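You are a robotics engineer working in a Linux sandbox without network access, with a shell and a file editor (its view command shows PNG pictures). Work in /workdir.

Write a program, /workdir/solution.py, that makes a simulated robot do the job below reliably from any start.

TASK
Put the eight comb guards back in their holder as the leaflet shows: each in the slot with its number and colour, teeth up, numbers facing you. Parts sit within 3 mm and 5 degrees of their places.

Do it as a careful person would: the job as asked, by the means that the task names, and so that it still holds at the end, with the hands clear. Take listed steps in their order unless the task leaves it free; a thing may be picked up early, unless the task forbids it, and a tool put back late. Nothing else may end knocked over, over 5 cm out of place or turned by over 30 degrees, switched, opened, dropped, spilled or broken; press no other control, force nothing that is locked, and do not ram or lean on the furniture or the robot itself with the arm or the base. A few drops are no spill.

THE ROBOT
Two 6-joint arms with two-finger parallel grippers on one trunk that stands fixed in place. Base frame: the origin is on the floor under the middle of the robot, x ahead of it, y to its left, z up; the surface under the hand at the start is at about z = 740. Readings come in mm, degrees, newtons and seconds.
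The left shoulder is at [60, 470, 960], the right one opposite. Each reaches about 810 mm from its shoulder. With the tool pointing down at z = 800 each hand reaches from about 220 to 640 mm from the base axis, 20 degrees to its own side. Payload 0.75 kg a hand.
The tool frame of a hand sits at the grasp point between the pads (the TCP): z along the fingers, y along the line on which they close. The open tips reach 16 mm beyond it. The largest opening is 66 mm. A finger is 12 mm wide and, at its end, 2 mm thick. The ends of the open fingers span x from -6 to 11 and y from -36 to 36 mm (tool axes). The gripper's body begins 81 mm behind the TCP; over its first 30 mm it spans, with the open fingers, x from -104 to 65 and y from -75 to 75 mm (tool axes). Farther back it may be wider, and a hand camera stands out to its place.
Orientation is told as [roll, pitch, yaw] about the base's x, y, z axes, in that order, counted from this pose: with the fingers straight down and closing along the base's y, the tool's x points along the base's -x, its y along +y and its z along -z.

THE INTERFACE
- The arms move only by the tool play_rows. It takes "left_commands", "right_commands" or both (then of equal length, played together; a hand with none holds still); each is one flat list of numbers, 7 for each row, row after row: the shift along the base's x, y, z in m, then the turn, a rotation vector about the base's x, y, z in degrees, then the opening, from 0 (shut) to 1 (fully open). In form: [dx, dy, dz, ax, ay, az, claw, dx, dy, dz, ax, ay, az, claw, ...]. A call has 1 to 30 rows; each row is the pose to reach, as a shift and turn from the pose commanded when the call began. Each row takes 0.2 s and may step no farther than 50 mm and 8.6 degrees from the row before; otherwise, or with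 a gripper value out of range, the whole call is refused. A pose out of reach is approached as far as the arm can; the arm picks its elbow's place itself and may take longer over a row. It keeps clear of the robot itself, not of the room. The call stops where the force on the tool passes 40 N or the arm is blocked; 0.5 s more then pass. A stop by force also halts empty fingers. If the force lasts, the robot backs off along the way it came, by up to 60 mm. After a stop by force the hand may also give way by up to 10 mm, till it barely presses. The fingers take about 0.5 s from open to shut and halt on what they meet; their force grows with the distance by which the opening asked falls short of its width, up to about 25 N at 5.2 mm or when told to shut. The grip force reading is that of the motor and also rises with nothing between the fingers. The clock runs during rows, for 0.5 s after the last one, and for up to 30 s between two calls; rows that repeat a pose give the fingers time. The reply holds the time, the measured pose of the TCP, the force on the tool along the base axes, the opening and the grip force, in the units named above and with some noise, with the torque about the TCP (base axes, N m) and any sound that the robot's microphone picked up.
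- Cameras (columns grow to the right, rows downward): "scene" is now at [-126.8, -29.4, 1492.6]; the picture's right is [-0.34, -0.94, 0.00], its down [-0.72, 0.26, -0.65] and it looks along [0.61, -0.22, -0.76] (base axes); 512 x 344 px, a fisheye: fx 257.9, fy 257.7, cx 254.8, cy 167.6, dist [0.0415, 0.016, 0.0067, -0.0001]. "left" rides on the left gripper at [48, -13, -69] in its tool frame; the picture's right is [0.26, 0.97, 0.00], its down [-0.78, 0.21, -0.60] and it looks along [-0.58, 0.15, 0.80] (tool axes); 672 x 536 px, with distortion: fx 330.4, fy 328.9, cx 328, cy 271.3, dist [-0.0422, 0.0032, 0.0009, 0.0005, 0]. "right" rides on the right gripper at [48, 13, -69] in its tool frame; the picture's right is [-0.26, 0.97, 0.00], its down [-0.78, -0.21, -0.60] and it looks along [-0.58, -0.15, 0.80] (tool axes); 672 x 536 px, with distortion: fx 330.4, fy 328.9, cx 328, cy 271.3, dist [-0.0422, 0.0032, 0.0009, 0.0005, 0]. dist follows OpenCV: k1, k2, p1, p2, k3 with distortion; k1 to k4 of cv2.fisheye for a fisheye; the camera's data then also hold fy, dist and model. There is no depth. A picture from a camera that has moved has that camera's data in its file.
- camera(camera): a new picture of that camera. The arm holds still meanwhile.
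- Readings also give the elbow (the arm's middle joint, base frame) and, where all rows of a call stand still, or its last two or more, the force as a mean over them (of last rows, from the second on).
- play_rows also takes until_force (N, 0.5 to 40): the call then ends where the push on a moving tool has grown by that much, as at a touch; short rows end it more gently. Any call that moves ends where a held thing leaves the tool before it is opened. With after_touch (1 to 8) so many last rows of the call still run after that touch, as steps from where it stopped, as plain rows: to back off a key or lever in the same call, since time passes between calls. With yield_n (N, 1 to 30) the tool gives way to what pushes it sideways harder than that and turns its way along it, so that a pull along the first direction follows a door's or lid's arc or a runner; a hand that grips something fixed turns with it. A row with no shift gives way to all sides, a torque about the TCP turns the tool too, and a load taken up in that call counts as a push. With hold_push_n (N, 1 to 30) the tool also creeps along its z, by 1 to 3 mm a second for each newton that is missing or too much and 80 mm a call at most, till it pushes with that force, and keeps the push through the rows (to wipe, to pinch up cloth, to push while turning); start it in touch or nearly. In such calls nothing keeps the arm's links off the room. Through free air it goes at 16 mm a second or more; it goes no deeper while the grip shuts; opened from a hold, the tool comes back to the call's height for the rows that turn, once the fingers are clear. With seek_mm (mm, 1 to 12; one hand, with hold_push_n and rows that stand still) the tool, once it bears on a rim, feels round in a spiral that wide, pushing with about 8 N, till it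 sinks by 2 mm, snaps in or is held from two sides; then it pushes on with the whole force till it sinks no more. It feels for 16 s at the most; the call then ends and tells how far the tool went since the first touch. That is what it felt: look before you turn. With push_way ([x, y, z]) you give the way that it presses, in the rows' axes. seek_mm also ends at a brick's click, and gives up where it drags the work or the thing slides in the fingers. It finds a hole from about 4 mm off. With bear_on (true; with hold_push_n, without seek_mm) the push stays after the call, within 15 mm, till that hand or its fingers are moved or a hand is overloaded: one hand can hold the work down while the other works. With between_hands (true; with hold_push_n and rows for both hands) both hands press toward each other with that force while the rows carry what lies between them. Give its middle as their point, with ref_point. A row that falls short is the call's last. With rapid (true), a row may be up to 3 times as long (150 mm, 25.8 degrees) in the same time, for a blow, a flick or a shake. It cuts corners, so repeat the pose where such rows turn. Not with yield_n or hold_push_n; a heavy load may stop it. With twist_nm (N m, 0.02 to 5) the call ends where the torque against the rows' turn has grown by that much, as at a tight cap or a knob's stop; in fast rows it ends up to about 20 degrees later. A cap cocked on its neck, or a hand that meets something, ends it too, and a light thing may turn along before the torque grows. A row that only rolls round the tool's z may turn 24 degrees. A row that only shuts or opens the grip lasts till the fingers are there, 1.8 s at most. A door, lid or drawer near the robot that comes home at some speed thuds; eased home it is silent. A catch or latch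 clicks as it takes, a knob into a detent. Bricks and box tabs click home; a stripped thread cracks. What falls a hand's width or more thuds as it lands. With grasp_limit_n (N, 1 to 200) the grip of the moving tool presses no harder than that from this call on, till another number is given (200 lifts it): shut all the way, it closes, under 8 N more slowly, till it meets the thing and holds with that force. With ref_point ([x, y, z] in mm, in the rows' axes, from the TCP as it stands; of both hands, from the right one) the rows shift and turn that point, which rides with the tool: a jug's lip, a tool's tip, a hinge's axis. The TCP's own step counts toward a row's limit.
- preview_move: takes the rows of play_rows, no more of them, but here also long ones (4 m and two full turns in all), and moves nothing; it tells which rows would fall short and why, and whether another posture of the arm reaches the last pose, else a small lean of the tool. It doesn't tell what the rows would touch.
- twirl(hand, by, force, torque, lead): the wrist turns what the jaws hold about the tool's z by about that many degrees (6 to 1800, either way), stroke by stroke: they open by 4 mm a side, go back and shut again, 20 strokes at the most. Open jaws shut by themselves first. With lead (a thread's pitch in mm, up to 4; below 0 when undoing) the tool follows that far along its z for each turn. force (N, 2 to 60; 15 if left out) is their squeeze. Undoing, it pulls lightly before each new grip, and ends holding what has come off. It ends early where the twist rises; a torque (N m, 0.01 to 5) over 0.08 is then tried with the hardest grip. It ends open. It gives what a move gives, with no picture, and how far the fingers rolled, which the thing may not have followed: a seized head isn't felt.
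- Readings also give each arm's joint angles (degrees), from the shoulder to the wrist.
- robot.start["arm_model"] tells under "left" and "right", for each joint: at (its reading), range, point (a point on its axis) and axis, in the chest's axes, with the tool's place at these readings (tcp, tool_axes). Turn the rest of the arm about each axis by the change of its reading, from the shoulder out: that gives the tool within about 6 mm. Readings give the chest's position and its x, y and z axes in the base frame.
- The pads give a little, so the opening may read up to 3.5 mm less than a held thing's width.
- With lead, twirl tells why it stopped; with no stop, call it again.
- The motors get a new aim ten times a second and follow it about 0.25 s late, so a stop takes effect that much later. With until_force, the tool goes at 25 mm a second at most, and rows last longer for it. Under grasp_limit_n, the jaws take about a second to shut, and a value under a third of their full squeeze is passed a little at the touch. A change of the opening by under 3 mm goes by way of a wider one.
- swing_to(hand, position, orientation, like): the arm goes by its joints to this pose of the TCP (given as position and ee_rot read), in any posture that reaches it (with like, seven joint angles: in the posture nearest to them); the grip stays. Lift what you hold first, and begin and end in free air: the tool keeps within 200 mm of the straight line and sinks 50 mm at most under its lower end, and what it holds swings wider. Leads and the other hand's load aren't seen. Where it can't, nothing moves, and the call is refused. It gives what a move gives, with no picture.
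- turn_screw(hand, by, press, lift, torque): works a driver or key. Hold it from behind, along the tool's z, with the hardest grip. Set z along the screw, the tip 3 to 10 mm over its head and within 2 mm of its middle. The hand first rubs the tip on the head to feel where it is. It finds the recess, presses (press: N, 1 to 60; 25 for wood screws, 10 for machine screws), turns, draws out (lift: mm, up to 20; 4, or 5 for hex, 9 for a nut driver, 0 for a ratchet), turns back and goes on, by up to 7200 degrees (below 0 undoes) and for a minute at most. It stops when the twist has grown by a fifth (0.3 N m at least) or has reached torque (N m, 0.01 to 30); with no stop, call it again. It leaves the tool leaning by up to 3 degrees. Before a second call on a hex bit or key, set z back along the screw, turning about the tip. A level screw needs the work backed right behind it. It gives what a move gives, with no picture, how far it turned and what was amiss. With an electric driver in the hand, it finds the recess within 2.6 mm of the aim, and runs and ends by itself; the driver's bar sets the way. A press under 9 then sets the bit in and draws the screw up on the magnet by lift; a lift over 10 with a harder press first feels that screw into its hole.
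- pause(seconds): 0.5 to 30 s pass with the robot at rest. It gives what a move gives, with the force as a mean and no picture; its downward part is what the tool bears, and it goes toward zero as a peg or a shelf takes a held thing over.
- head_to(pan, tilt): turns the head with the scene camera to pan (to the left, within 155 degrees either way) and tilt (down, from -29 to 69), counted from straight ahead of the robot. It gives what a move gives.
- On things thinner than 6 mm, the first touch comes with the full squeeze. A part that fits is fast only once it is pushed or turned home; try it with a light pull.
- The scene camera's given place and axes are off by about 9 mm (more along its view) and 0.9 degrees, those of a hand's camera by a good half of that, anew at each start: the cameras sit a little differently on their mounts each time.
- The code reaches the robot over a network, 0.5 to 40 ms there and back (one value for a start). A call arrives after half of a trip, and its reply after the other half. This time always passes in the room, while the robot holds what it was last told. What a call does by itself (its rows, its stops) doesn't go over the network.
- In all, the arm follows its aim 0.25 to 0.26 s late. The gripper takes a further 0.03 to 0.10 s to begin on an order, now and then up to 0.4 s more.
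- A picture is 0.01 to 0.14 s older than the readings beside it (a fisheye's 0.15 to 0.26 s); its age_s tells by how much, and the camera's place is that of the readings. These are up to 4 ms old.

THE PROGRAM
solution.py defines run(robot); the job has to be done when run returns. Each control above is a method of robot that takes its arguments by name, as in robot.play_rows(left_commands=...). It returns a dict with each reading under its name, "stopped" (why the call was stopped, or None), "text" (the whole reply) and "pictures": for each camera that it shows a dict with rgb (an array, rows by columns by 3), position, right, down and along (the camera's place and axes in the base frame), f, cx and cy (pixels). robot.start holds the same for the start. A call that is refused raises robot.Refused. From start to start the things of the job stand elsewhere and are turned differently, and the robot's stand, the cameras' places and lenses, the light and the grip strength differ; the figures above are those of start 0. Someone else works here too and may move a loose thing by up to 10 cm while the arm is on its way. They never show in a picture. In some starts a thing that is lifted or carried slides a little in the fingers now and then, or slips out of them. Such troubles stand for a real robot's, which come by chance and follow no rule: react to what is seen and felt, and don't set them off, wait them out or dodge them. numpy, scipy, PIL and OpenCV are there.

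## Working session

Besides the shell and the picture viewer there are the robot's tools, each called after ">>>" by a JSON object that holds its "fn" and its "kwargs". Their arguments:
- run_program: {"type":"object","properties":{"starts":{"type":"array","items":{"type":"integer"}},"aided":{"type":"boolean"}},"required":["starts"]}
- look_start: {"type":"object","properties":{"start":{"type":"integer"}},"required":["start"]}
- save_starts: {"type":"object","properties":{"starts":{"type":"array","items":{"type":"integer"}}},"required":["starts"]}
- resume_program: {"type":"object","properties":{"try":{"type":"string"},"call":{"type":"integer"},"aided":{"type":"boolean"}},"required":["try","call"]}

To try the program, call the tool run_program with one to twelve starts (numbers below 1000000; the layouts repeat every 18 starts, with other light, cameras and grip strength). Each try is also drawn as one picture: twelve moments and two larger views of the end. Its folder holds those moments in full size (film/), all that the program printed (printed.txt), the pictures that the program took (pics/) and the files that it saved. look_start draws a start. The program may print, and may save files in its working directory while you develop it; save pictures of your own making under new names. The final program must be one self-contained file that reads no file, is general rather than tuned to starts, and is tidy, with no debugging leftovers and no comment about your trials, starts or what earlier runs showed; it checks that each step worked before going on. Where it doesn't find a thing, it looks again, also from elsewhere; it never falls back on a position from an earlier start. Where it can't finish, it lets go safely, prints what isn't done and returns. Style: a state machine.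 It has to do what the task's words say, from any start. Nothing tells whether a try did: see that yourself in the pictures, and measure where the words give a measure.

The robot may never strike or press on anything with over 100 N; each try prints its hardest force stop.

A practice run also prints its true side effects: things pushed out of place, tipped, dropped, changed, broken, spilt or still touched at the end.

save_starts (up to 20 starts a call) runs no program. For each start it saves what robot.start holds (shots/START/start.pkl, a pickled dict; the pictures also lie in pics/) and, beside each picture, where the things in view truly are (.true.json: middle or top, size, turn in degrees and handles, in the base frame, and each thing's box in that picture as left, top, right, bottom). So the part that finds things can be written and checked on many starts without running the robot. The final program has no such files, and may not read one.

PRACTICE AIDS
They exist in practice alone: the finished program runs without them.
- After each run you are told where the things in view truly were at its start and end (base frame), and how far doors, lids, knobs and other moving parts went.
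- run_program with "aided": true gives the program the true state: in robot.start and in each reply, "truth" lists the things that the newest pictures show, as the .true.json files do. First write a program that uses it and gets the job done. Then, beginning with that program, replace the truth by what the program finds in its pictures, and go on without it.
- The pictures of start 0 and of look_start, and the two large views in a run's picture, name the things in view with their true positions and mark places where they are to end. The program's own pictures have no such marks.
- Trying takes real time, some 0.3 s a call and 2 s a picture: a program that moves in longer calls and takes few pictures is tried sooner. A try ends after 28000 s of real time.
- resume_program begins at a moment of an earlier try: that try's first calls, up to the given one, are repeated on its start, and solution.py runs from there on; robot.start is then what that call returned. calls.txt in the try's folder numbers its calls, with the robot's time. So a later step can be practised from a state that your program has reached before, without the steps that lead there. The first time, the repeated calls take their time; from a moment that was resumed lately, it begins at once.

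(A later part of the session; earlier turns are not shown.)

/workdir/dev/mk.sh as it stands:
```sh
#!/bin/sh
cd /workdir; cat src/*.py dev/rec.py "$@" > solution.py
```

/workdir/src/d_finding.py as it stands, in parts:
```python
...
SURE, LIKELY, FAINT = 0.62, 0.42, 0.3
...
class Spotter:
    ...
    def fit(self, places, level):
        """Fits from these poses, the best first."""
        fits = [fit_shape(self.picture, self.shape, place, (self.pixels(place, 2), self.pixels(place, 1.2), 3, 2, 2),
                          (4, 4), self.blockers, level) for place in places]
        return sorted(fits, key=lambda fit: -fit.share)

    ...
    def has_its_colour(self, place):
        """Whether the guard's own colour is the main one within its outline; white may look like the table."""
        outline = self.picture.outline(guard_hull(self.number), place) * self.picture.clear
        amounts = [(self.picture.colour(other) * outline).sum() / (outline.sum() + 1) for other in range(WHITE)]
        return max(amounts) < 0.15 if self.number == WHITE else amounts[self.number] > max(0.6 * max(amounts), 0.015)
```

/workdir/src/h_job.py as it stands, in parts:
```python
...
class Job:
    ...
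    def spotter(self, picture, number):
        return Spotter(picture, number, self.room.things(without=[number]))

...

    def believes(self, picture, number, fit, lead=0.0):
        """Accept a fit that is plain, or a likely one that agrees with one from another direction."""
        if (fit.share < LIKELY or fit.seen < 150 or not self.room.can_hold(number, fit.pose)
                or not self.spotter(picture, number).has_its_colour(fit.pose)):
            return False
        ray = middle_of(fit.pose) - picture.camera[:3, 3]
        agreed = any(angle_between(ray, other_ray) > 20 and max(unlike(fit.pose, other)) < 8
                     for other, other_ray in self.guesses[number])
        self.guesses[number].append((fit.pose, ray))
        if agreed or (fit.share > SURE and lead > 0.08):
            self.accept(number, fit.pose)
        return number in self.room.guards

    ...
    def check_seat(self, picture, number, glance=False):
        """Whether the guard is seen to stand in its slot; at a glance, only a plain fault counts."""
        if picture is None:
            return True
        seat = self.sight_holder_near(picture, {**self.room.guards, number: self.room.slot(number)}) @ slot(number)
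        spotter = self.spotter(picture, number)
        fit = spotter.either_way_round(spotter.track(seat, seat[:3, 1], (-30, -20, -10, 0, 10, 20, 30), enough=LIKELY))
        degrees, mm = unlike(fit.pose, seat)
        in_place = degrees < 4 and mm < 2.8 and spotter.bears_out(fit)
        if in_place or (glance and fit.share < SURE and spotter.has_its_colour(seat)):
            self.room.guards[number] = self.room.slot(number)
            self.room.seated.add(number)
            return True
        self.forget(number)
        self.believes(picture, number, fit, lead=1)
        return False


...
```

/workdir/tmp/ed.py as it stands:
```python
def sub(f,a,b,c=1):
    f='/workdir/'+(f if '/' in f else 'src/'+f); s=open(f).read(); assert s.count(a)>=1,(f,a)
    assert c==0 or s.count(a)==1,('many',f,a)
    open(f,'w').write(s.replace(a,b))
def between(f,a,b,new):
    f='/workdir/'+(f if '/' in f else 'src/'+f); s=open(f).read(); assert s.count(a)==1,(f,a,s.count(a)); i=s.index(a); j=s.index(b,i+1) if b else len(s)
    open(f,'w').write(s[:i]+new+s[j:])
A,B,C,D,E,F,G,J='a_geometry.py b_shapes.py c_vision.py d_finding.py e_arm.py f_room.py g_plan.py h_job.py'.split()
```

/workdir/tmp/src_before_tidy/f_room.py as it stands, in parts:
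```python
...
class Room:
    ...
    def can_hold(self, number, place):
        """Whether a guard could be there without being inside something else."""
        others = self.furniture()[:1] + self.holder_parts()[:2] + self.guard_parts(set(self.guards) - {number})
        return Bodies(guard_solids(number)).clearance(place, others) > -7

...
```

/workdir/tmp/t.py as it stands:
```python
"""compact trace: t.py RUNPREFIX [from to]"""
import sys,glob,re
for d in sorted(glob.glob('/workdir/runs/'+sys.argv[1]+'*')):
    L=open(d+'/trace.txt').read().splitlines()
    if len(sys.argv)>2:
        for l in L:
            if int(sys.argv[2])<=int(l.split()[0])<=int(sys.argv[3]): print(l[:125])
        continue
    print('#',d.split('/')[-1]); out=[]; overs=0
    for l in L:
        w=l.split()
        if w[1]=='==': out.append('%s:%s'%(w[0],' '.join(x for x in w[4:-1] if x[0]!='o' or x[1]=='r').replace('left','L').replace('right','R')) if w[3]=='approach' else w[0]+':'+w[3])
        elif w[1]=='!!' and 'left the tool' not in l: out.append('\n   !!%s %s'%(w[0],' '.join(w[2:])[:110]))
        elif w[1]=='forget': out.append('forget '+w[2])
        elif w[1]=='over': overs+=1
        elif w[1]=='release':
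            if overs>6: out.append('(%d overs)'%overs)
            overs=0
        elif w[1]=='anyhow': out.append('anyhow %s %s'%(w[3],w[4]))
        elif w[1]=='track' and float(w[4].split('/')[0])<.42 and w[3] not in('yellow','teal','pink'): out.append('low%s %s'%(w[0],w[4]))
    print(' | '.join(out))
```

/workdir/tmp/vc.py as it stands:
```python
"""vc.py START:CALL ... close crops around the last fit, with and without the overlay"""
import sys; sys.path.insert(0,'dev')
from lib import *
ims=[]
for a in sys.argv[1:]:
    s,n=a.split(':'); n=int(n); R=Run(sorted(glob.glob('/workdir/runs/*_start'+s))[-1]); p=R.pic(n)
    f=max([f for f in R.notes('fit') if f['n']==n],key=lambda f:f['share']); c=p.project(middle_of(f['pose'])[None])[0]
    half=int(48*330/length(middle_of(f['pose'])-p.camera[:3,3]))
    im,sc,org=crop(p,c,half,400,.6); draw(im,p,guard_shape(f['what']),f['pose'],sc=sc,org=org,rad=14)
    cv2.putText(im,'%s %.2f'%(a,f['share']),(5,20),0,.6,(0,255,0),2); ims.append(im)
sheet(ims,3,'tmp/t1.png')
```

```bash
cd /workdir; python tmp/t.py 026_start144 0 110 | grep -v "holder" | head -60
```

```text
 27   faults 5 550.5 34.7
 53   faults 12 550.2 32.1
 53 calibrate -> overview 15s 
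 58 overview -> search 0s 
 60    fits_at 60 red 0.34 lead 0.10 615.4 303.6 761.8 up 0.0 0.0 1.0 2.7s
 60    fits_at 60 teal 0.19 lead 0.06 578.9 397.4 769.5 up -0.0 -0.0 1.0 2.8s
 60    fits_at 60 green 0.65 lead 0.50 580.5 392.1 765.0 up -0.0 -0.0 1.0 0.6s
 60   found green
 60    fits_at 60 orange 0.53 lead 0.38 615.2 304.0 765.6 up 0.0 0.0 1.0 2.8s
 62    fits_at 62 red 0.39 lead 0.11 616.7 303.7 762.8 up 0.0 0.0 1.0 2.8s
 62    fits_at 62 orange 0.62 lead 0.38 615.0 303.1 765.7 up 0.0 -0.0 1.0 0.6s
 62   found orange
 66    fits_at 66 blue 0.68 lead 0.58 483.8 -174.6 764.2 up 0.0 -0.0 1.0 0.6s
 66   found blue
 70    fits_at 70 red 0.66 lead 0.42 458.2 406.1 762.8 up -0.0 -0.0 1.0 0.7s
 70   found red
 74    fits_at 74 yellow 0.35 lead 0.21 574.6 -303.4 763.8 up 0.0 0.0 1.0 2.6s
 76    fits_at 76 yellow 0.38 lead 0.13 574.3 -304.1 765.0 up 0.0 -0.0 1.0 2.3s
 76    anyhow 76 yellow 0.41 574.3 -304.3 765.2 0.0 -0.0 1.0 12s
 78    fits_at 78 yellow 0.51 lead 0.18 575.1 -303.8 765.4 up 0.0 -0.0 1.0 2.4s
 78    anyhow 78 yellow 0.53 575.2 -303.8 765.3 0.0 -0.0 1.0 12s
 80    fits_at 80 yellow 0.60 lead 0.19 575.1 -302.9 766.5 up 0.0 -0.0 1.0 2.1s
 82    fits_at 82 white 0.76 lead 0.30 381.1 48.6 764.5 up 0.0 -0.0 1.0 0.6s
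 82   found white
 82    fits_at 82 teal 0.59 lead 0.24 456.0 80.6 765.6 up 0.0 -0.0 1.0 2.2s
 84    track 84 teal 0.25/127 -4.8 -30.0 -1.7 26.3 3.4 -12.0 0.4s
 84    track 84 teal 0.29/123 0.2 7.2 0.2 -0.3 2.4 -2.2 0.0s
 84   forget teal
 84   seat teal False
 84    fits_at 84 teal 0.59 lead 0.19 456.3 80.0 764.4 up -0.0 -0.0 1.0 2.4s
 84   found teal
 86    fits_at 86 pink 0.55 lead 0.25 315.5 -320.4 762.1 up -0.0 0.0 1.0 2.6s
 88    fits_at 88 pink 0.55 lead 0.17 314.6 -321.1 761.7 up 0.0 0.0 1.0 2.3s
 88   found pink
 99    fits_at 99 yellow 0.41 lead 0.24 586.0 -305.4 765.9 up 0.0 -0.0 1.0 2.2s
```

```bash
cd /workdir; export OMP_NUM_THREADS=1; python tmp/t.py 026_start144 97 140 | grep -v "holder" | cut -c1-110; python tmp/vc.py 144:74 144:76 144:78 144:80 144:99 144:86
```

```text
 99    fits_at 99 yellow 0.41 lead 0.24 586.0 -305.4 765.9 up 0.0 -0.0 1.0 2.2s
117    fits_at 117 yellow 0.31 lead 0.12 574.4 -305.0 765.4 up -0.0 -0.0 1.0 2.3s
125 search -> overview 67s 
129 overview -> search 0s 
131    fits_at 131 yellow 0.37 lead 0.22 574.5 -303.9 765.4 up -0.0 -0.0 1.0 2.3s
133    fits_at 133 yellow 0.29 lead 0.09 574.7 -304.3 765.3 up 0.0 -0.0 1.0 2.4s
133    anyhow 133 yellow 0.31 574.7 -304.4 765.4 -0.0 -0.0 1.0 13s
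135    fits_at 135 yellow 0.53 lead 0.22 575.2 -303.4 766.1 up 0.0 -0.0 1.0 2.7s
137    fits_at 137 yellow 0.66 lead 0.23 575.1 -302.6 766.2 up 0.0 -0.0 1.0 0.5s
137   found yellow
137 search -> choose 21s 
137 == choose approach orange left W30@38u o62 >SLOT [0.3]  1s
```

View /workdir/tmp/t1.png

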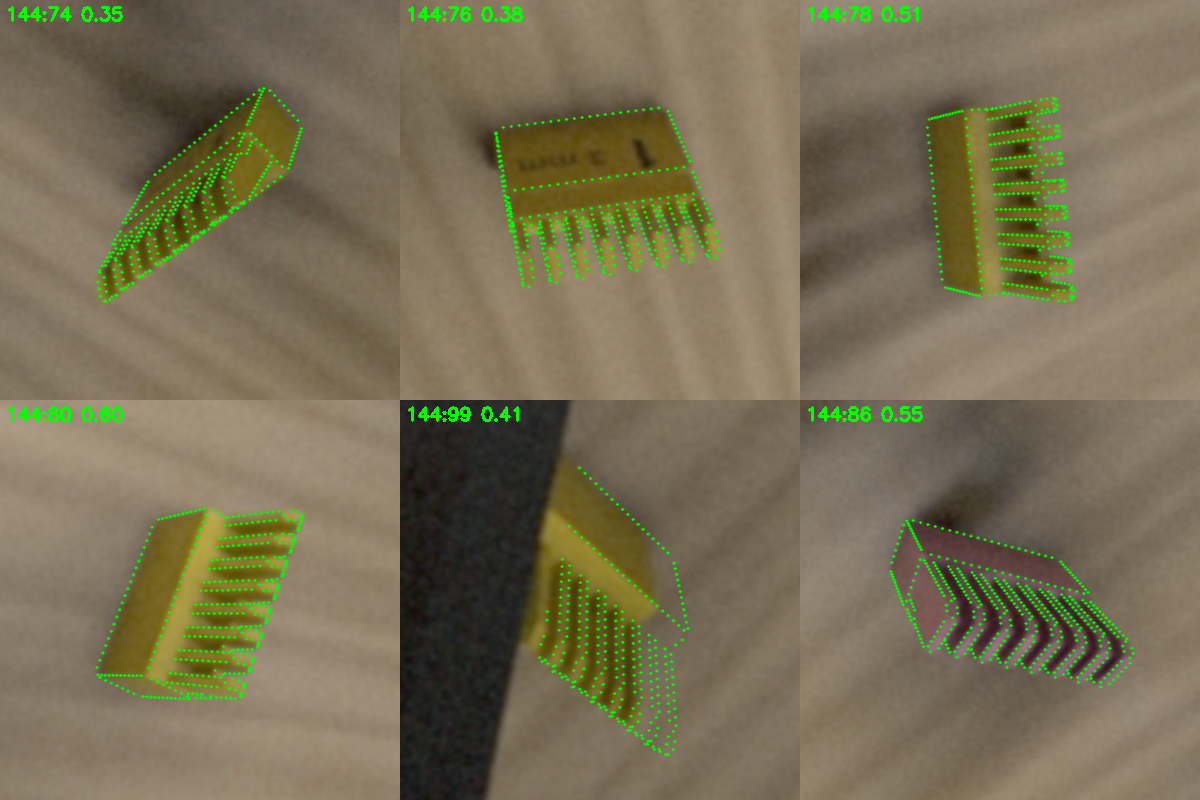

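```bash
cd /workdir; export OMP_NUM_THREADS=1; cat tmp/m2.py; cat > tmp/s1.py <<'EOF'
import sys,glob,collections,numpy as np
S=collections.defaultdict(list)
for pre in sys.argv[1:]:
  for d in sorted(glob.glob('/workdir/runs/%s_*'%pre)):
    pend={}; 
    for l in open(d+'/trace.txt'):
        w=l.split()
        if w[1]=='track':
            k=(int(w[2]),w[3]); pend[k]=max(pend.get(k,0),float(w[4].split('/')[0]))
        elif len(w)>2 and w[2]=='->':
            for i,((n,c),s) in enumerate(pend.items()): S[w[1]+(str(i) if w[1]=='grip' else '')].append((s,c,d.split('start')[-1],n))
            pend={}
for k,v in S.items():
    v.sort(); print(k,len(v),'pct',np.percentile([x[0] for x in v],[1,5,50]).round(2),' '.join('%.2f%s%s:%d'%(s,c[0],r,n) for s,c,r,n in v[:7]))
EOF
python tmp/s1.py 021 022 026; python tmp/t.py 026_start142 275 300 | cut -c1-110
```

```text
import sys; sys.path.insert(0,'dev')
from lib import *
for d in runs(*sys.argv[1:]):
    R=Run(d); T=start_truth(d); s=[s for s in R.notes('state') if s['name']=='search'][0]['room']; o=[]
    for n,g in s['G'].items():
        a,m=unlike(g,T[n])
        if a>6 or m>14: o.append('%s %.0fdeg %.0fmm'%(NAMES[n],a,m))
    sl=[]
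    for f in R.notes('fit'):
        if 'expected' in f and f['share']>.42 and f['pose'][2,3]>TABLE+8:
            a,m=unlike(f['pose'],f['expected'])
            if max(a,m)>4 and a<170: sl.append('%d:%.0f/%.0f'%(f['n'],a,m))
    st=[(n,l['r']['stopped'][:40]) for n,l in R.calls.items() if l['r'].get('stopped')]
    snd=[(n,k,v) for n,l in R.calls.items() for k,v in l['r'].items() if 'sound' in k and v]
    print(startno(d),len(s['G']),o,sl,st,snd)
approach 345 pct [0.41 0.52 0.71] 0.32y144:295 0.35y142:244 0.38y106:239 0.40y145:232 0.42b101:133 0.42y144:319 0.46y109:237
grip0 345 pct [0.4  0.53 0.7 ] 0.35p110:337 0.35y144:297 0.39p146:306 0.40b101:135 0.41b110:121 0.41y142:246 0.43y106:241
grip1 345 pct [0.43 0.55 0.71] 0.26p110:341 0.37p146:310 0.42y144:301 0.43b110:125 0.44t144:353 0.48b101:139 0.49p136:371
carry 359 pct [0.46 0.54 0.69] 0.30p146:318 0.37p146:316 0.42g144:435 0.46p146:312 0.46t144:356 0.47g104:379 0.48p110:343
set_down 129 pct [0.36 0.45 0.66] 0.30p146:320 0.36g144:437 0.36p110:345 0.42g104:381 0.44t141:307 0.45b66:146 0.45t144:358
release 345 pct [0.48 0.57 0.72] 0.44g144:442 0.47g146:376 0.47p146:325 0.47t144:363 0.49g110:400 0.52y144:311 0.53g104:386
line_up 359 pct [0.51 0.56 0.66] 0.44t146:290 0.48t62:342 0.49t144:385 0.51t104:305 0.51t141:331 0.51t141:333 0.51t144:383
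lower 464 pct [0.53 0.57 0.7 ] 0.44t146:292 0.46t146:294 0.51t62:344 0.52t137:316 0.53g62:426 0.53t66:308 0.54t104:307
inspect 216 pct [0.38 0.52 0.73] 0.28g62:438 0.38g58:406 0.38t62:436 0.40y110:434 0.47t105:422 0.47y144:478 0.49y147:378
search 3 pct [0.14 0.15 0.2 ] 0.14b103:63 0.20o62:60 0.29t144:84
277    track 277 yellow 0.72/319 0.0 0.1 0.0 -0.1 0.0 -0.1 0.1s
277 carry -> line_up 0s yellow left W30@31u o62 >SLOT [0.0]
279    track 279 yellow 0.77/319 0.0 -0.1 0.0 0.0 0.0 0.0 0.1s
279    holder 279 0.59/454 -0.2 -0.2 -0.2 0.9 -1.7 0.6
279   over (16.0, 0) 0.2 0.1 0.3 -0.5 1.2 -0.2 False q 41.6 79.5
279 line_up -> lower 0s 
281    track 281 yellow 0.76/261 -0.1 0.7 -0.1 -0.0 -0.0 -0.1 0.1s
281    holder 281 0.49/427 -0.0 0.0 -0.0 -0.2 -0.7 -0.1
281   over (6.0, 0) 0.0 0.7 -0.4 0.3 -0.4 -2.6 False q 43.0 79.7
283    track 283 yellow 0.75/253 0.0 -0.0 0.0 0.0 0.0 -0.0 0.1s
283    holder 283 0.49/400 -0.1 0.0 -0.0 0.1 -0.7 -0.1
283   over (0, 0) 0.2 -0.2 0.0 1.2 -0.5 0.3 False q 43.3 80.0
283 lower -> release 0s 
286    holder 286 0.76/765 -0.1 0.1 -0.0 -0.5 -0.7 -0.4
286    track 286 yellow 0.72/274 0.0 -1.2 0.1 0.9 -0.4 0.4 0.0s
286    track 286 yellow 0.48/308 -0.2 11.0 0.2 2.0 -0.0 3.0 0.0s
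286   seat yellow True
286 release -> overview 0s 
290 overview -> choose 0s 
290 == choose approach teal left W-10@30u o62 >(410,400) [1.3]  2s
293    track 293 teal 0.78/367 -0.0 0.3 -0.2 0.1 -0.4 -0.6 0.1s
293    track 293 teal 0.57/339 -0.1 0.0 -0.2 0.9 -0.1 -1.6 0.1s
294 approach -> grip 0s 
295    track 295 teal 0.72/411 -0.1 0.2 0.0 0.2 0.0 -0.0 0.1s
295    track 295 teal 0.45/397 -0.1 0.1 -0.2 1.1 -0.1 -1.7 0.1s
299    track 299 teal 0.65/356 -0.0 0.5 0.2 -0.2 0.2 0.2 0.1s
299 grip -> carry 0s open 42.8
```

```bash
cd /workdir; export OMP_NUM_THREADS=1; python tmp/t.py 026_start146 298 328 | cut -c1-110; python tmp/vc.py 144:295 142:244 146:306 146:310 146:318 110:341
```

```text
301 overview -> choose 0s 
301 == choose approach pink right T-40@14u o43 >(410,-240) [2.5]  1s
304    track 304 pink 0.55/159 -0.0 0.1 -1.8 0.3 -1.1 -0.6 0.4s
304    track 304 pink 0.35/168 -0.0 -0.2 0.9 -0.4 1.5 -1.2 0.0s
305 approach -> grip 0s 
306    track 306 pink 0.39/158 0.1 -0.1 -5.6 -2.2 -1.4 -0.4 0.4s
306    track 306 pink 0.34/177 0.0 -0.1 1.8 -0.7 -1.0 0.6 0.0s
310    track 310 pink 0.37/140 -1.2 0.5 -1.8 -1.5 2.7 -0.5 0.8s
310 grip -> carry 1s open 12.9
312    track 312 pink 0.46/92 11.2 1.4 -2.7 -0.5 -3.3 -4.5 0.7s
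312 carry -> carry 1s pink right T-50@16u o43 >(410,-240) [0.2]
316    track 316 pink 0.37/98 -5.1 -0.9 0.4 0.2 4.1 2.4 0.8s
316 carry -> carry 2s pink right T-44@14u o43 >(260,-80) [1.7]
318    track 318 pink 0.30/89 -2.9 0.6 -0.5 0.3 2.4 1.6 0.9s
318 carry -> set_down 1s pink right T-42@13u o43 >(260,-80) [0.2]
320    track 320 pink 0.30/88 2.6 0.2 -0.1 -0.5 -3.4 -2.1 0.8s
322 set_down -> release 1s dz -2.5
325    track 325 pink 0.47/184 0.1 0.4 2.3 0.3 -2.9 -4.6 0.4s
325    track 325 pink 0.38/185 -0.0 -0.4 0.1 -0.2 -0.4 0.2 0.1s
325 release -> overview 1s 
```

View /workdir/tmp/t1.png

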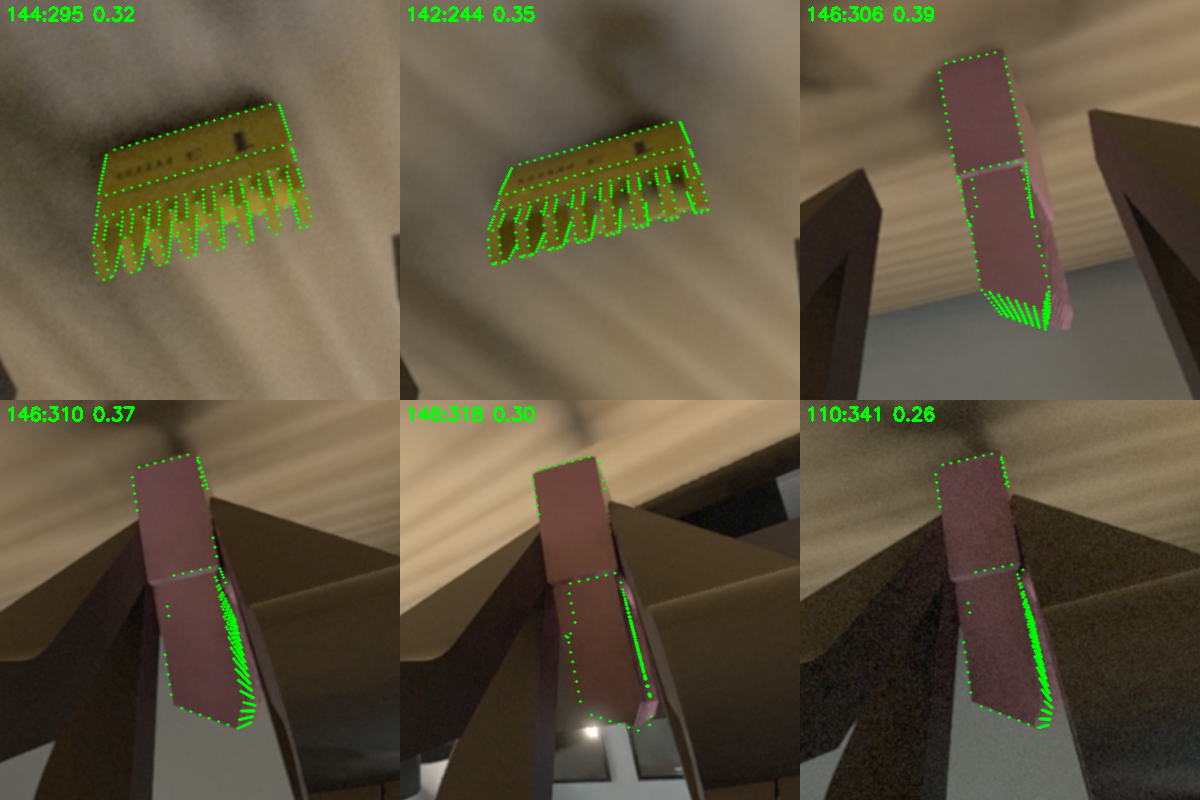

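```bash
cd /workdir; cat > tmp/e11.py <<'EOF'
import sys; sys.path.insert(0,'/workdir/tmp')
from ed import *
between(J,'    def believes(self','        ray = middle_of','''    def believes(self, picture, number, fit, lead):
        """Accept a fit that is plain, or a fair one that agrees with one from another direction.

        lead is how much better the fit is than its rivals.
        """
        if (fit.share < (FAINT if lead > 0.1 else LIKELY) or fit.seen < 150 or not self.room.can_hold(number, fit.pose)
                or not self.spotter(picture, number).has_its_colour(fit.pose)):
            return False
''')
sub(J,'self.believes(picture, number, fit, lead=1)','self.believes(picture, number, fit, lead=fit.share - LIKELY)')
EOF
python tmp/e11.py; python tmp/lint.py; sh dev/mk.sh dev/log.py
cat > tmp/sum.sh <<'EOF'
cd /workdir; for d in runs/$1_*; do echo -n "$(basename $d | cut -c10-) back $(grep -c ' back_out ->' $d/trace.txt) forget $(grep -c forget $d/trace.txt) anyhow $(grep -c anyhow $d/trace.txt) moves $(grep -c '== choose approach' $d/trace.txt) overs $(grep -c ' over (' $d/trace.txt) search "; grep ' search ->\| calibrate ->' $d/trace.txt | awk '{printf "%s ",$1}'; echo; done
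EOF
```

```text
once: []
attr never read: set()
lines 1999 over 120: 0
```

>>> {"fn": "run_program", "kwargs": {"starts": [148,149,150,151,152,153,154,155,156,157,158,159]}}

```text
start 148: the program ran to its end; ended at 836 s after 387 calls; force stops 0; side effects: none; picture: runs/027_start148/film.png
truly, at the start (base frame, mm): yellow comb guard middle [463.0, -299.0, 766.0], turned 144.0 degrees; teal comb guard middle [384.0, -147.0, 767.0], turned 40.0 degrees; pink comb guard middle [434.0, 39.0, 768.0], turned 27.0 degrees; green comb guard middle [587.0, 139.0, 769.0], turned -89.0 degrees; orange comb guard middle [440.0, 170.0, 770.0], turned 34.0 degrees; blue comb guard middle [541.0, -481.0, 771.0], turned 124.0 degrees; red comb guard middle [449.0, 102.0, 772.0], turned 149.0 degrees; white comb guard middle [492.0, -353.0, 773.0], turned 168.0 degrees; comb guard leaflet middle [794.0, -20.0, 873.0], turned -88.0 degrees
truly, at the end (base frame, mm): yellow comb guard middle [522.0, 20.0, 780.0], turned -90.0 degrees; teal comb guard middle [522.0, -39.0, 781.0], turned -90.0 degrees; pink comb guard middle [522.0, -100.0, 782.0], turned -90.0 degrees; green comb guard middle [524.0, -159.0, 783.0], turned -90.0 degrees; orange comb guard middle [590.0, 20.0, 804.0], turned -90.0 degrees; blue comb guard middle [592.0, -40.0, 805.0], turned -90.0 degrees; red comb guard middle [593.0, -100.0, 806.0], turned -90.0 degrees; white comb guard middle [595.0, -160.0, 807.0], turned -90.0 degrees
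All eight guards are in the holder.
cpu 95

start 149: the program ran to its end; ended at 836 s after 388 calls; force stops 0; side effects: none; picture: runs/027_start149/film.png
truly, at the start (base frame, mm): yellow comb guard middle [298.0, -195.0, 766.0], turned -140.0 degrees; teal comb guard middle [416.0, -12.0, 767.0], turned -137.0 degrees; pink comb guard middle [430.0, -276.0, 768.0], turned 157.0 degrees; green comb guard middle [640.0, 218.0, 769.0], turned -7.0 degrees; orange comb guard middle [557.0, 285.0, 770.0], turned -22.0 degrees; blue comb guard middle [651.0, 52.0, 771.0], turned -104.0 degrees; red comb guard middle [436.0, 163.0, 772.0], turned -110.0 degrees; white comb guard middle [420.0, -205.0, 773.0], turned 106.0 degrees
truly, at the end (base frame, mm): yellow comb guard middle [522.0, 121.0, 780.0], turned -90.0 degrees; teal comb guard middle [522.0, 60.0, 781.0], turned -90.0 degrees; pink comb guard middle [522.0, 0.0, 782.0], turned -90.0 degrees; green comb guard middle [524.0, -59.0, 783.0], turned -90.0 degrees; orange comb guard middle [590.0, 121.0, 804.0], turned -90.0 degrees; blue comb guard middle [591.0, 61.0, 805.0], turned -90.0 degrees; red comb guard middle [593.0, 0.0, 806.0], turned -90.0 degrees; white comb guard middle [595.0, -60.0, 807.0], turned -89.0 degrees
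All eight guards are in the holder.
cpu 91

start 150: the program ran to its end; ended at 838 s after 408 calls; force stops 0; side effects: none; picture: runs/027_start150/film.png
truly, at the start (base frame, mm): yellow comb guard middle [597.0, -159.0, 766.0], turned -172.0 degrees; teal comb guard middle [645.0, 367.0, 767.0], turned 158.0 degrees; pink comb guard middle [316.0, -2.0, 768.0], turned -74.0 degrees; green comb guard middle [343.0, 118.0, 769.0], turned 57.0 degrees; orange comb guard middle [519.0, 358.0, 770.0], turned 27.0 degrees; blue comb guard middle [644.0, -59.0, 771.0], turned 50.0 degrees; red comb guard middle [424.0, -46.0, 772.0], turned -74.0 degrees; white comb guard middle [396.0, -294.0, 773.0], turned -161.0 degrees
truly, at the end (base frame, mm): yellow comb guard middle [522.0, 120.0, 780.0], turned -90.0 degrees; teal comb guard middle [522.0, 60.0, 781.0], turned -90.0 degrees; pink comb guard middle [522.0, 0.0, 782.0], turned -90.0 degrees; green comb guard middle [524.0, -60.0, 783.0], turned -90.0 degrees; orange comb guard middle [590.0, 120.0, 804.0], turned -90.0 degrees; blue comb guard middle [591.0, 60.0, 805.0], turned -90.0 degrees; red comb guard middle [593.0, 0.0, 806.0], turned -90.0 degrees; white comb guard middle [595.0, -60.0, 807.0], turned -90.0 degrees
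All eight guards are in the holder.
cpu 70

start 151: the program ran to its end; ended at 961 s after 461 calls; force stops 0; side effects: none; picture: runs/027_start151/film.png
truly, at the start (base frame, mm): yellow comb guard middle [411.0, -308.0, 766.0], turned 84.0 degrees; teal comb guard middle [445.0, 48.0, 767.0], turned 73.0 degrees; pink comb guard middle [443.0, -132.0, 768.0], turned 24.0 degrees; green comb guard middle [457.0, 289.0, 769.0], turned 137.0 degrees; orange comb guard middle [587.0, 310.0, 770.0], turned -85.0 degrees; blue comb guard middle [628.0, 45.0, 771.0], turned -92.0 degrees; red comb guard middle [294.0, 51.0, 772.0], turned -94.0 degrees; white comb guard middle [417.0, -33.0, 773.0], turned 180.0 degrees; comb guard leaflet middle [785.0, 80.0, 873.0], turned -83.0 degrees
truly, at the end (base frame, mm): yellow comb guard middle [522.0, 120.0, 780.0], turned -90.0 degrees; teal comb guard middle [522.0, 61.0, 781.0], turned -90.0 degrees; pink comb guard middle [522.0, 0.0, 782.0], turned -90.0 degrees; green comb guard middle [524.0, -60.0, 783.0], turned -90.0 degrees; orange comb guard middle [590.0, 120.0, 804.0], turned -90.0 degrees; blue comb guard middle [592.0, 60.0, 805.0], turned -90.0 degrees; red comb guard middle [593.0, 0.0, 806.0], turned -89.0 degrees; white comb guard middle [595.0, -60.0, 807.0], turned -89.0 degrees
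All eight guards are in the holder.
cpu 80

start 152: the program ran to its end; ended at 1163 s after 541 calls; force stops 0; side effects: none; picture: runs/027_start152/film.png
truly, at the start (base frame, mm): yellow comb guard middle [431.0, -212.0, 766.0], turned -153.0 degrees; teal comb guard middle [608.0, 94.0, 767.0], turned 144.0 degrees; pink comb guard middle [447.0, -94.0, 768.0], turned -105.0 degrees; green comb guard middle [530.0, 170.0, 769.0], turned 144.0 degrees; orange comb guard middle [630.0, -88.0, 770.0], turned -104.0 degrees; blue comb guard middle [333.0, -506.0, 771.0], turned 87.0 degrees; red comb guard middle [339.0, 69.0, 772.0], turned 135.0 degrees; white comb guard middle [614.0, -393.0, 773.0], turned 32.0 degrees
truly, at the end (base frame, mm): yellow comb guard middle [522.0, -79.0, 780.0], turned -90.0 degrees; teal comb guard middle [522.0, -140.0, 781.0], turned -90.0 degrees; pink comb guard middle [522.0, -199.0, 782.0], turned -90.0 degrees; green comb guard middle [523.0, -260.0, 783.0], turned -90.0 degrees; orange comb guard middle [590.0, -80.0, 804.0], turned -90.0 degrees; blue comb guard middle [592.0, -139.0, 805.0], turned -90.0 degrees; red comb guard middle [593.0, -200.0, 806.0], turned -90.0 degrees; white comb guard middle [595.0, -260.0, 807.0], turned -90.0 degrees; clear heater lid middle [550.0, 635.0, 794.0], turned -87.0 degrees
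approach: the red guard isn't where it was
approach: the red guard isn't where it was
approach: the red guard isn't where it was
approach: the red guard isn't where it was
approach: the teal guard isn't where it was
approach: the teal guard isn't where it was
approach: the green guard isn't where it was
approach: the green guard isn't where it was
All eight guards are in the holder.
cpu 111

start 153: the program ran to its end; ended at 838 s after 410 calls; force stops 0; side effects: none; picture: runs/027_start153/film.png
truly, at the start (base frame, mm): yellow comb guard middle [584.0, -390.0, 766.0], turned 83.0 degrees; teal comb guard middle [407.0, 70.0, 767.0], turned -76.0 degrees; pink comb guard middle [561.0, -298.0, 768.0], turned -151.0 degrees; green comb guard middle [289.0, 187.0, 769.0], turned 51.0 degrees; orange comb guard middle [666.0, 216.0, 770.0], turned 80.0 degrees; blue comb guard middle [417.0, -78.0, 771.0], turned -91.0 degrees; red comb guard middle [483.0, 210.0, 772.0], turned -126.0 degrees; white comb guard middle [485.0, -348.0, 773.0], turned 171.0 degrees
truly, at the end (base frame, mm): yellow comb guard middle [522.0, 70.0, 780.0], turned -90.0 degrees; teal comb guard middle [522.0, 10.0, 781.0], turned -90.0 degrees; pink comb guard middle [522.0, -50.0, 782.0], turned -90.0 degrees; green comb guard middle [524.0, -110.0, 783.0], turned -90.0 degrees; orange comb guard middle [590.0, 71.0, 804.0], turned -90.0 degrees; blue comb guard middle [592.0, 10.0, 805.0], turned -90.0 degrees; red comb guard middle [594.0, -50.0, 806.0], turned -90.0 degrees; white comb guard middle [595.0, -110.0, 807.0], turned -90.0 degrees
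All eight guards are in the holder.
cpu 77

start 154: the program ran to its end; ended at 1023 s after 470 calls; force stops 0; side effects: none; picture: runs/027_start154/film.png
truly, at the start (base frame, mm): yellow comb guard middle [502.0, -281.0, 766.0], turned -92.0 degrees; teal comb guard middle [666.0, 267.0, 767.0], turned 138.0 degrees; pink comb guard middle [427.0, -408.0, 768.0], turned -81.0 degrees; green comb guard middle [657.0, 146.0, 769.0], turned -102.0 degrees; orange comb guard middle [321.0, 108.0, 770.0], turned 168.0 degrees; blue comb guard middle [531.0, -384.0, 771.0], turned -178.0 degrees; red comb guard middle [400.0, -18.0, 772.0], turned 156.0 degrees; white comb guard middle [530.0, -199.0, 773.0], turned 133.0 degrees
truly, at the end (base frame, mm): yellow comb guard middle [572.0, 70.0, 780.0], turned -90.0 degrees; teal comb guard middle [572.0, 10.0, 781.0], turned -90.0 degrees; pink comb guard middle [572.0, -50.0, 782.0], turned -90.0 degrees; green comb guard middle [573.0, -110.0, 783.0], turned -90.0 degrees; orange comb guard middle [640.0, 70.0, 804.0], turned -91.0 degrees; blue comb guard middle [642.0, 10.0, 805.0], turned -91.0 degrees; red comb guard middle [644.0, -50.0, 806.0], turned -90.0 degrees; white comb guard middle [645.0, -110.0, 807.0], turned -90.0 degrees
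All eight guards are in the holder.
cpu 99

start 155: the program ran to its end; ended at 1346 s after 482 calls; force stops 0; side effects: none; picture: runs/027_start155/film.png
truly, at the start (base frame, mm): yellow comb guard middle [563.0, -171.0, 766.0], turned 53.0 degrees; teal comb guard middle [337.0, 31.0, 767.0], turned 100.0 degrees; pink comb guard middle [505.0, -258.0, 768.0], turned -71.0 degrees; green comb guard middle [435.0, 170.0, 769.0], turned -77.0 degrees; orange comb guard middle [420.0, 371.0, 770.0], turned -125.0 degrees; blue comb guard middle [457.0, -358.0, 771.0], turned 112.0 degrees; red comb guard middle [632.0, 74.0, 772.0], turned -100.0 degrees; white comb guard middle [459.0, -179.0, 773.0], turned 64.0 degrees
truly, at the end (base frame, mm): yellow comb guard middle [522.0, 120.0, 780.0], turned -90.0 degrees; teal comb guard middle [522.0, 60.0, 781.0], turned -90.0 degrees; pink comb guard middle [522.0, 0.0, 782.0], turned -90.0 degrees; green comb guard middle [524.0, -60.0, 783.0], turned -90.0 degrees; orange comb guard middle [590.0, 120.0, 804.0], turned -90.0 degrees; blue comb guard middle [592.0, 60.0, 805.0], turned -90.0 degrees; red comb guard middle [593.0, 0.0, 806.0], turned -90.0 degrees; white comb guard middle [595.0, -61.0, 807.0], turned -90.0 degrees
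All eight guards are in the holder.
cpu 371

start 156: the program ran to its end; ended at 921 s after 430 calls; force stops 0; side effects: none; picture: runs/027_start156/film.png
truly, at the start (base frame, mm): yellow comb guard middle [452.0, -345.0, 766.0], turned 69.0 degrees; teal comb guard middle [655.0, 50.0, 767.0], turned 65.0 degrees; pink comb guard middle [399.0, 61.0, 768.0], turned 95.0 degrees; green comb guard middle [407.0, 248.0, 769.0], turned -101.0 degrees; orange comb guard middle [428.0, 414.0, 770.0], turned 120.0 degrees; blue comb guard middle [581.0, -163.0, 771.0], turned 70.0 degrees; red comb guard middle [345.0, 126.0, 772.0], turned -43.0 degrees; white comb guard middle [345.0, 5.0, 773.0], turned 39.0 degrees
truly, at the end (base frame, mm): yellow comb guard middle [522.0, 120.0, 780.0], turned -90.0 degrees; teal comb guard middle [522.0, 60.0, 781.0], turned -90.0 degrees; pink comb guard middle [522.0, 0.0, 782.0], turned -90.0 degrees; green comb guard middle [523.0, -60.0, 783.0], turned -90.0 degrees; orange comb guard middle [590.0, 120.0, 804.0], turned -90.0 degrees; blue comb guard middle [591.0, 60.0, 805.0], turned -90.0 degrees; red comb guard middle [593.0, 0.0, 806.0], turned -90.0 degrees; white comb guard middle [595.0, -60.0, 807.0], turned -90.0 degrees
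All eight guards are in the holder.
cpu 87

start 157: the program ran to its end; ended at 829 s after 398 calls; force stops 0; side effects: none; picture: runs/027_start157/film.png
truly, at the start (base frame, mm): yellow comb guard middle [533.0, -333.0, 766.0], turned -178.0 degrees; teal comb guard middle [626.0, 202.0, 767.0], turned -135.0 degrees; pink comb guard middle [432.0, -57.0, 768.0], turned 128.0 degrees; green comb guard middle [375.0, 39.0, 769.0], turned -40.0 degrees; orange comb guard middle [541.0, 396.0, 770.0], turned 85.0 degrees; blue comb guard middle [644.0, 79.0, 771.0], turned -177.0 degrees; red comb guard middle [320.0, 312.0, 772.0], turned -3.0 degrees; white comb guard middle [277.0, -172.0, 773.0], turned 116.0 degrees; comb guard leaflet middle [789.0, 112.0, 873.0], turned -92.0 degrees
truly, at the end (base frame, mm): yellow comb guard middle [522.0, 120.0, 780.0], turned -90.0 degrees; teal comb guard middle [522.0, 60.0, 781.0], turned -90.0 degrees; pink comb guard middle [522.0, 0.0, 782.0], turned -89.0 degrees; green comb guard middle [523.0, -60.0, 783.0], turned -90.0 degrees; orange comb guard middle [590.0, 120.0, 804.0], turned -90.0 degrees; blue comb guard middle [591.0, 60.0, 805.0], turned -90.0 degrees; red comb guard middle [593.0, 0.0, 806.0], turned -90.0 degrees; white comb guard middle [595.0, -60.0, 807.0], turned -90.0 degrees
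All eight guards are in the holder.
cpu 71

start 158: the program ran to its end; ended at 928 s after 435 calls; force stops 0; side effects: none; picture: runs/027_start158/film.png
truly, at the start (base frame, mm): yellow comb guard middle [461.0, -230.0, 766.0], turned 31.0 degrees; teal comb guard middle [682.0, 360.0, 767.0], turned -90.0 degrees; pink comb guard middle [622.0, -333.0, 768.0], turned -177.0 degrees; green comb guard middle [373.0, 373.0, 769.0], turned 171.0 degrees; orange comb guard middle [645.0, 237.0, 770.0], turned 55.0 degrees; blue comb guard middle [340.0, 42.0, 771.0], turned 62.0 degrees; red comb guard middle [339.0, 159.0, 772.0], turned -166.0 degrees; white comb guard middle [380.0, -212.0, 773.0], turned 154.0 degrees
truly, at the end (base frame, mm): yellow comb guard middle [522.0, 120.0, 780.0], turned -90.0 degrees; teal comb guard middle [522.0, 60.0, 781.0], turned -90.0 degrees; pink comb guard middle [522.0, 0.0, 782.0], turned -90.0 degrees; green comb guard middle [523.0, -60.0, 783.0], turned -90.0 degrees; orange comb guard middle [590.0, 120.0, 804.0], turned -90.0 degrees; blue comb guard middle [591.0, 60.0, 805.0], turned -90.0 degrees; red comb guard middle [594.0, 0.0, 806.0], turned -90.0 degrees; white comb guard middle [595.0, -60.0, 807.0], turned -90.0 degrees
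All eight guards are in the holder.
cpu 90

start 159: the program ran to its end; ended at 941 s after 433 calls; force stops 0; side effects: none; picture: runs/027_start159/film.png
truly, at the start (base frame, mm): yellow comb guard middle [406.0, -120.0, 766.0], turned -78.0 degrees; teal comb guard middle [517.0, 312.0, 767.0], turned 68.0 degrees; pink comb guard middle [510.0, -170.0, 768.0], turned -130.0 degrees; green comb guard middle [522.0, 429.0, 769.0], turned 53.0 degrees; orange comb guard middle [385.0, 53.0, 770.0], turned 119.0 degrees; blue comb guard middle [414.0, -191.0, 771.0], turned -28.0 degrees; red comb guard middle [419.0, -16.0, 772.0], turned 74.0 degrees; white comb guard middle [455.0, -387.0, 773.0], turned 164.0 degrees
truly, at the end (base frame, mm): yellow comb guard middle [522.0, 120.0, 780.0], turned -90.0 degrees; teal comb guard middle [522.0, 60.0, 781.0], turned -90.0 degrees; pink comb guard middle [522.0, 0.0, 782.0], turned -90.0 degrees; green comb guard middle [523.0, -60.0, 783.0], turned -90.0 degrees; orange comb guard middle [590.0, 120.0, 804.0], turned -90.0 degrees; blue comb guard middle [591.0, 60.0, 805.0], turned -90.0 degrees; red comb guard middle [594.0, 0.0, 806.0], turned -90.0 degrees; white comb guard middle [595.0, -60.0, 807.0], turned -90.0 degrees
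All eight guards are in the holder.
cpu 103
```

```bash
cd /workdir; export OMP_NUM_THREADS=1; sh tmp/sum.sh 027; python tmp/t.py 027_start152 | cut -c1-1500; grep -B3 -A8 "approach Setback" runs/027_start152/trace.txt | cut -c1-110 | head -50; grep "faults" runs/027_start152/trace.txt
```

```text
148 back 0 forget 0 anyhow 0 moves 11 overs 30 search 53 78 
149 back 1 forget 0 anyhow 0 moves 11 overs 31 search 56 83 
150 back 1 forget 0 anyhow 0 moves 12 overs 32 search 55 83 
151 back 1 forget 1 anyhow 0 moves 14 overs 34 search 52 73 
152 back 0 forget 9 anyhow 0 moves 21 overs 30 search 66 82 171 210 225 363 402 506 
153 back 1 forget 0 anyhow 0 moves 12 overs 34 search 55 81 
154 back 0 forget 0 anyhow 0 moves 15 overs 27 search 54 79 
155 back 0 forget 0 anyhow 10 moves 12 overs 31 search 68 152 
156 back 0 forget 0 anyhow 0 moves 13 overs 29 search 53 80 
157 back 0 forget 0 anyhow 0 moves 12 overs 29 search 54 79 
158 back 0 forget 0 anyhow 0 moves 13 overs 29 search 51 86 
159 back 0 forget 0 anyhow 0 moves 13 overs 31 search 53 84 
# 027_start152
low72 0.17/231 | forget orange | 82:orange R W40@50u >SLOT [2.1] | 107:blue R W30@38o >(360,-400) [1.2] | 129:blue R W40@38u >SLOT [0.2] | 156:red L W0@38o >(310,0) [1.2] | low160 0.03/343 | forget red | 
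   !!160 approach Setback("the red guard isn't where it was") | 171:red L W-10@38u >(310,80) [1.2] | 195:red R W60@38u >SLOT [0.2] | low199 0.22/491 | forget red | 
   !!199 approach Setback("the red guard isn't where it was") | 210:red R W30@38u >SLOT [0.3] | low215 0.09/605 | forget red | 
   !!215 approach Setback("the red guard isn't where it was") | 225:red R W42@54u >SLOT [0.8] | low230 0.15/538 | forget red | 
   !!230 approach Setback("the red guard isn't where it was") | 238:red R W60@38u >SLOT [0.1] | 268:white R W-20@38o >(410,-320) [1.3] | 291:white R W60@38u >SLOT [0.2] | 322:yellow R W30@38u >SLOT [0.2] | 349:teal L T30@42u >(310,0) [3.2] | forget teal | 
   !!352 approach Setback("the teal guard isn't where it was") | 363:teal L T25@42u >(310,0) [3.1] | 388:teal R W30@38u >SLOT [0.3] | forget teal | 
   !!392 approach Setback("the teal guard isn't where it was") | 402:teal R W30@38u >SLOT [0.3] | 429:pink R W60@38u >SLOT [0.2] | 457:green L T10@14u >(310,0) [2.0] | low460 0.03/282 | forget green | 
   !!460 approach Setback("the green guard isn't where it was") | 468:green L W-10@30u >(360,0) [1.4] | 491:green R W55@38u >SLOT [0.2] | low495 0.27/405 | forget green | 
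   !!495 approach Setback("the green guard isn't where it was") | 506:green R W55@38u >SLOT [0.2] | 535:inspect
160    track 160 red 0.03/343 0.0 -0.0 -8.5 -12.2 -14.9 22.1 0.5s
160   forget red
160    fits_at 160 red 0.56 lead 0.35 351.8 101.1 763.2 up -0.0 0.0 1.0 3.8s
160 !! approach Setback("the red guard isn't where it was")
164 recover -> overview 0s 
169 overview -> search 0s 
171    fits_at 171 red 0.73 lead 0.42 351.5 102.5 763.0 up -0.0 0.0 1.0 0.9s
171   found red
171 search -> choose 1s 
171 == choose approach red left W-10@38u o62 >(310,80) [1.2]  3s
175    track 175 red 0.73/358 0.3 0.1 0.1 1.0 0.8 -3.1 0.1s
176 approach -> grip 0s 
--
199    track 199 red 0.22/491 -0.2 -0.0 0.8 -4.8 -4.5 -11.1 0.7s
199   forget red
199    fits_at 199 red 0.55 lead 0.24 317.7 22.3 763.2 up -0.0 -0.0 1.0 4.4s
199 !! approach Setback("the red guard isn't where it was")
203 recover -> overview 0s 
208 overview -> search 0s 
210    fits_at 210 red 0.76 lead 0.52 311.0 78.7 762.6 up -0.0 -0.0 1.0 0.8s
210   found red
210 search -> choose 1s 
210 == choose approach red right W30@38u o62 >SLOT [0.3]  1s
215    track 215 red 0.09/605 0.2 -0.0 -17.4 -26.2 -6.0 -8.1 0.7s
215   forget red
215 !! approach Setback("the red guard isn't where it was")
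219 recover -> overview 0s 
223 overview -> search 0s 
225    fits_at 225 red 0.85 lead 0.62 310.6 76.9 763.0 up -0.0 -0.0 1.0 0.8s
225   found red
225 search -> choose 1s 
225 == choose approach red right W42@54u o62 >SLOT [0.8]  1s
230    track 230 red 0.15/538 0.1 -0.0 -1.2 -3.8 -11.8 -27.1 0.7s
230   forget red
230    fits_at 230 red 0.76 lead 0.54 312.5 20.5 762.4 up -0.0 -0.0 1.0 1.2s
230   found red
230 !! approach Setback("the red guard isn't where it was")
234 recover -> overview 0s 
238 overview -> choose 0s 
238 == choose approach red right W60@38u o62 >SLOT [0.1]  1s
242    track 242 red 0.80/464 -0.6 0.1 0.2 -0.0 0.4 -3.4 0.1s
243 approach -> grip 0s 
244    track 244 red 0.77/434 -0.2 0.3 -0.1 0.2 0.1 -0.3 0.1s
248    track 248 red 0.71/386 0.0 1.1 -0.3 -0.0 1.5 0.0 0.1s
248 grip -> carry 0s open 42.3
--
352    track 352 teal 0.01/134 -0.0 0.0 -2.5 -7.1 -8.8 9.6 0.1s
352   forget teal
352    fits_at 352 teal 0.60 lead 0.23 616.2 125.5 764.6 up -0.0 0.0 1.0 3.4s
352 !! approach Setback("the teal guard isn't where it was")
 26   faults 4 569.5 -216.8
 42   faults 7 569.9 -216.3
 66   faults 13 560.4 -199.2
```

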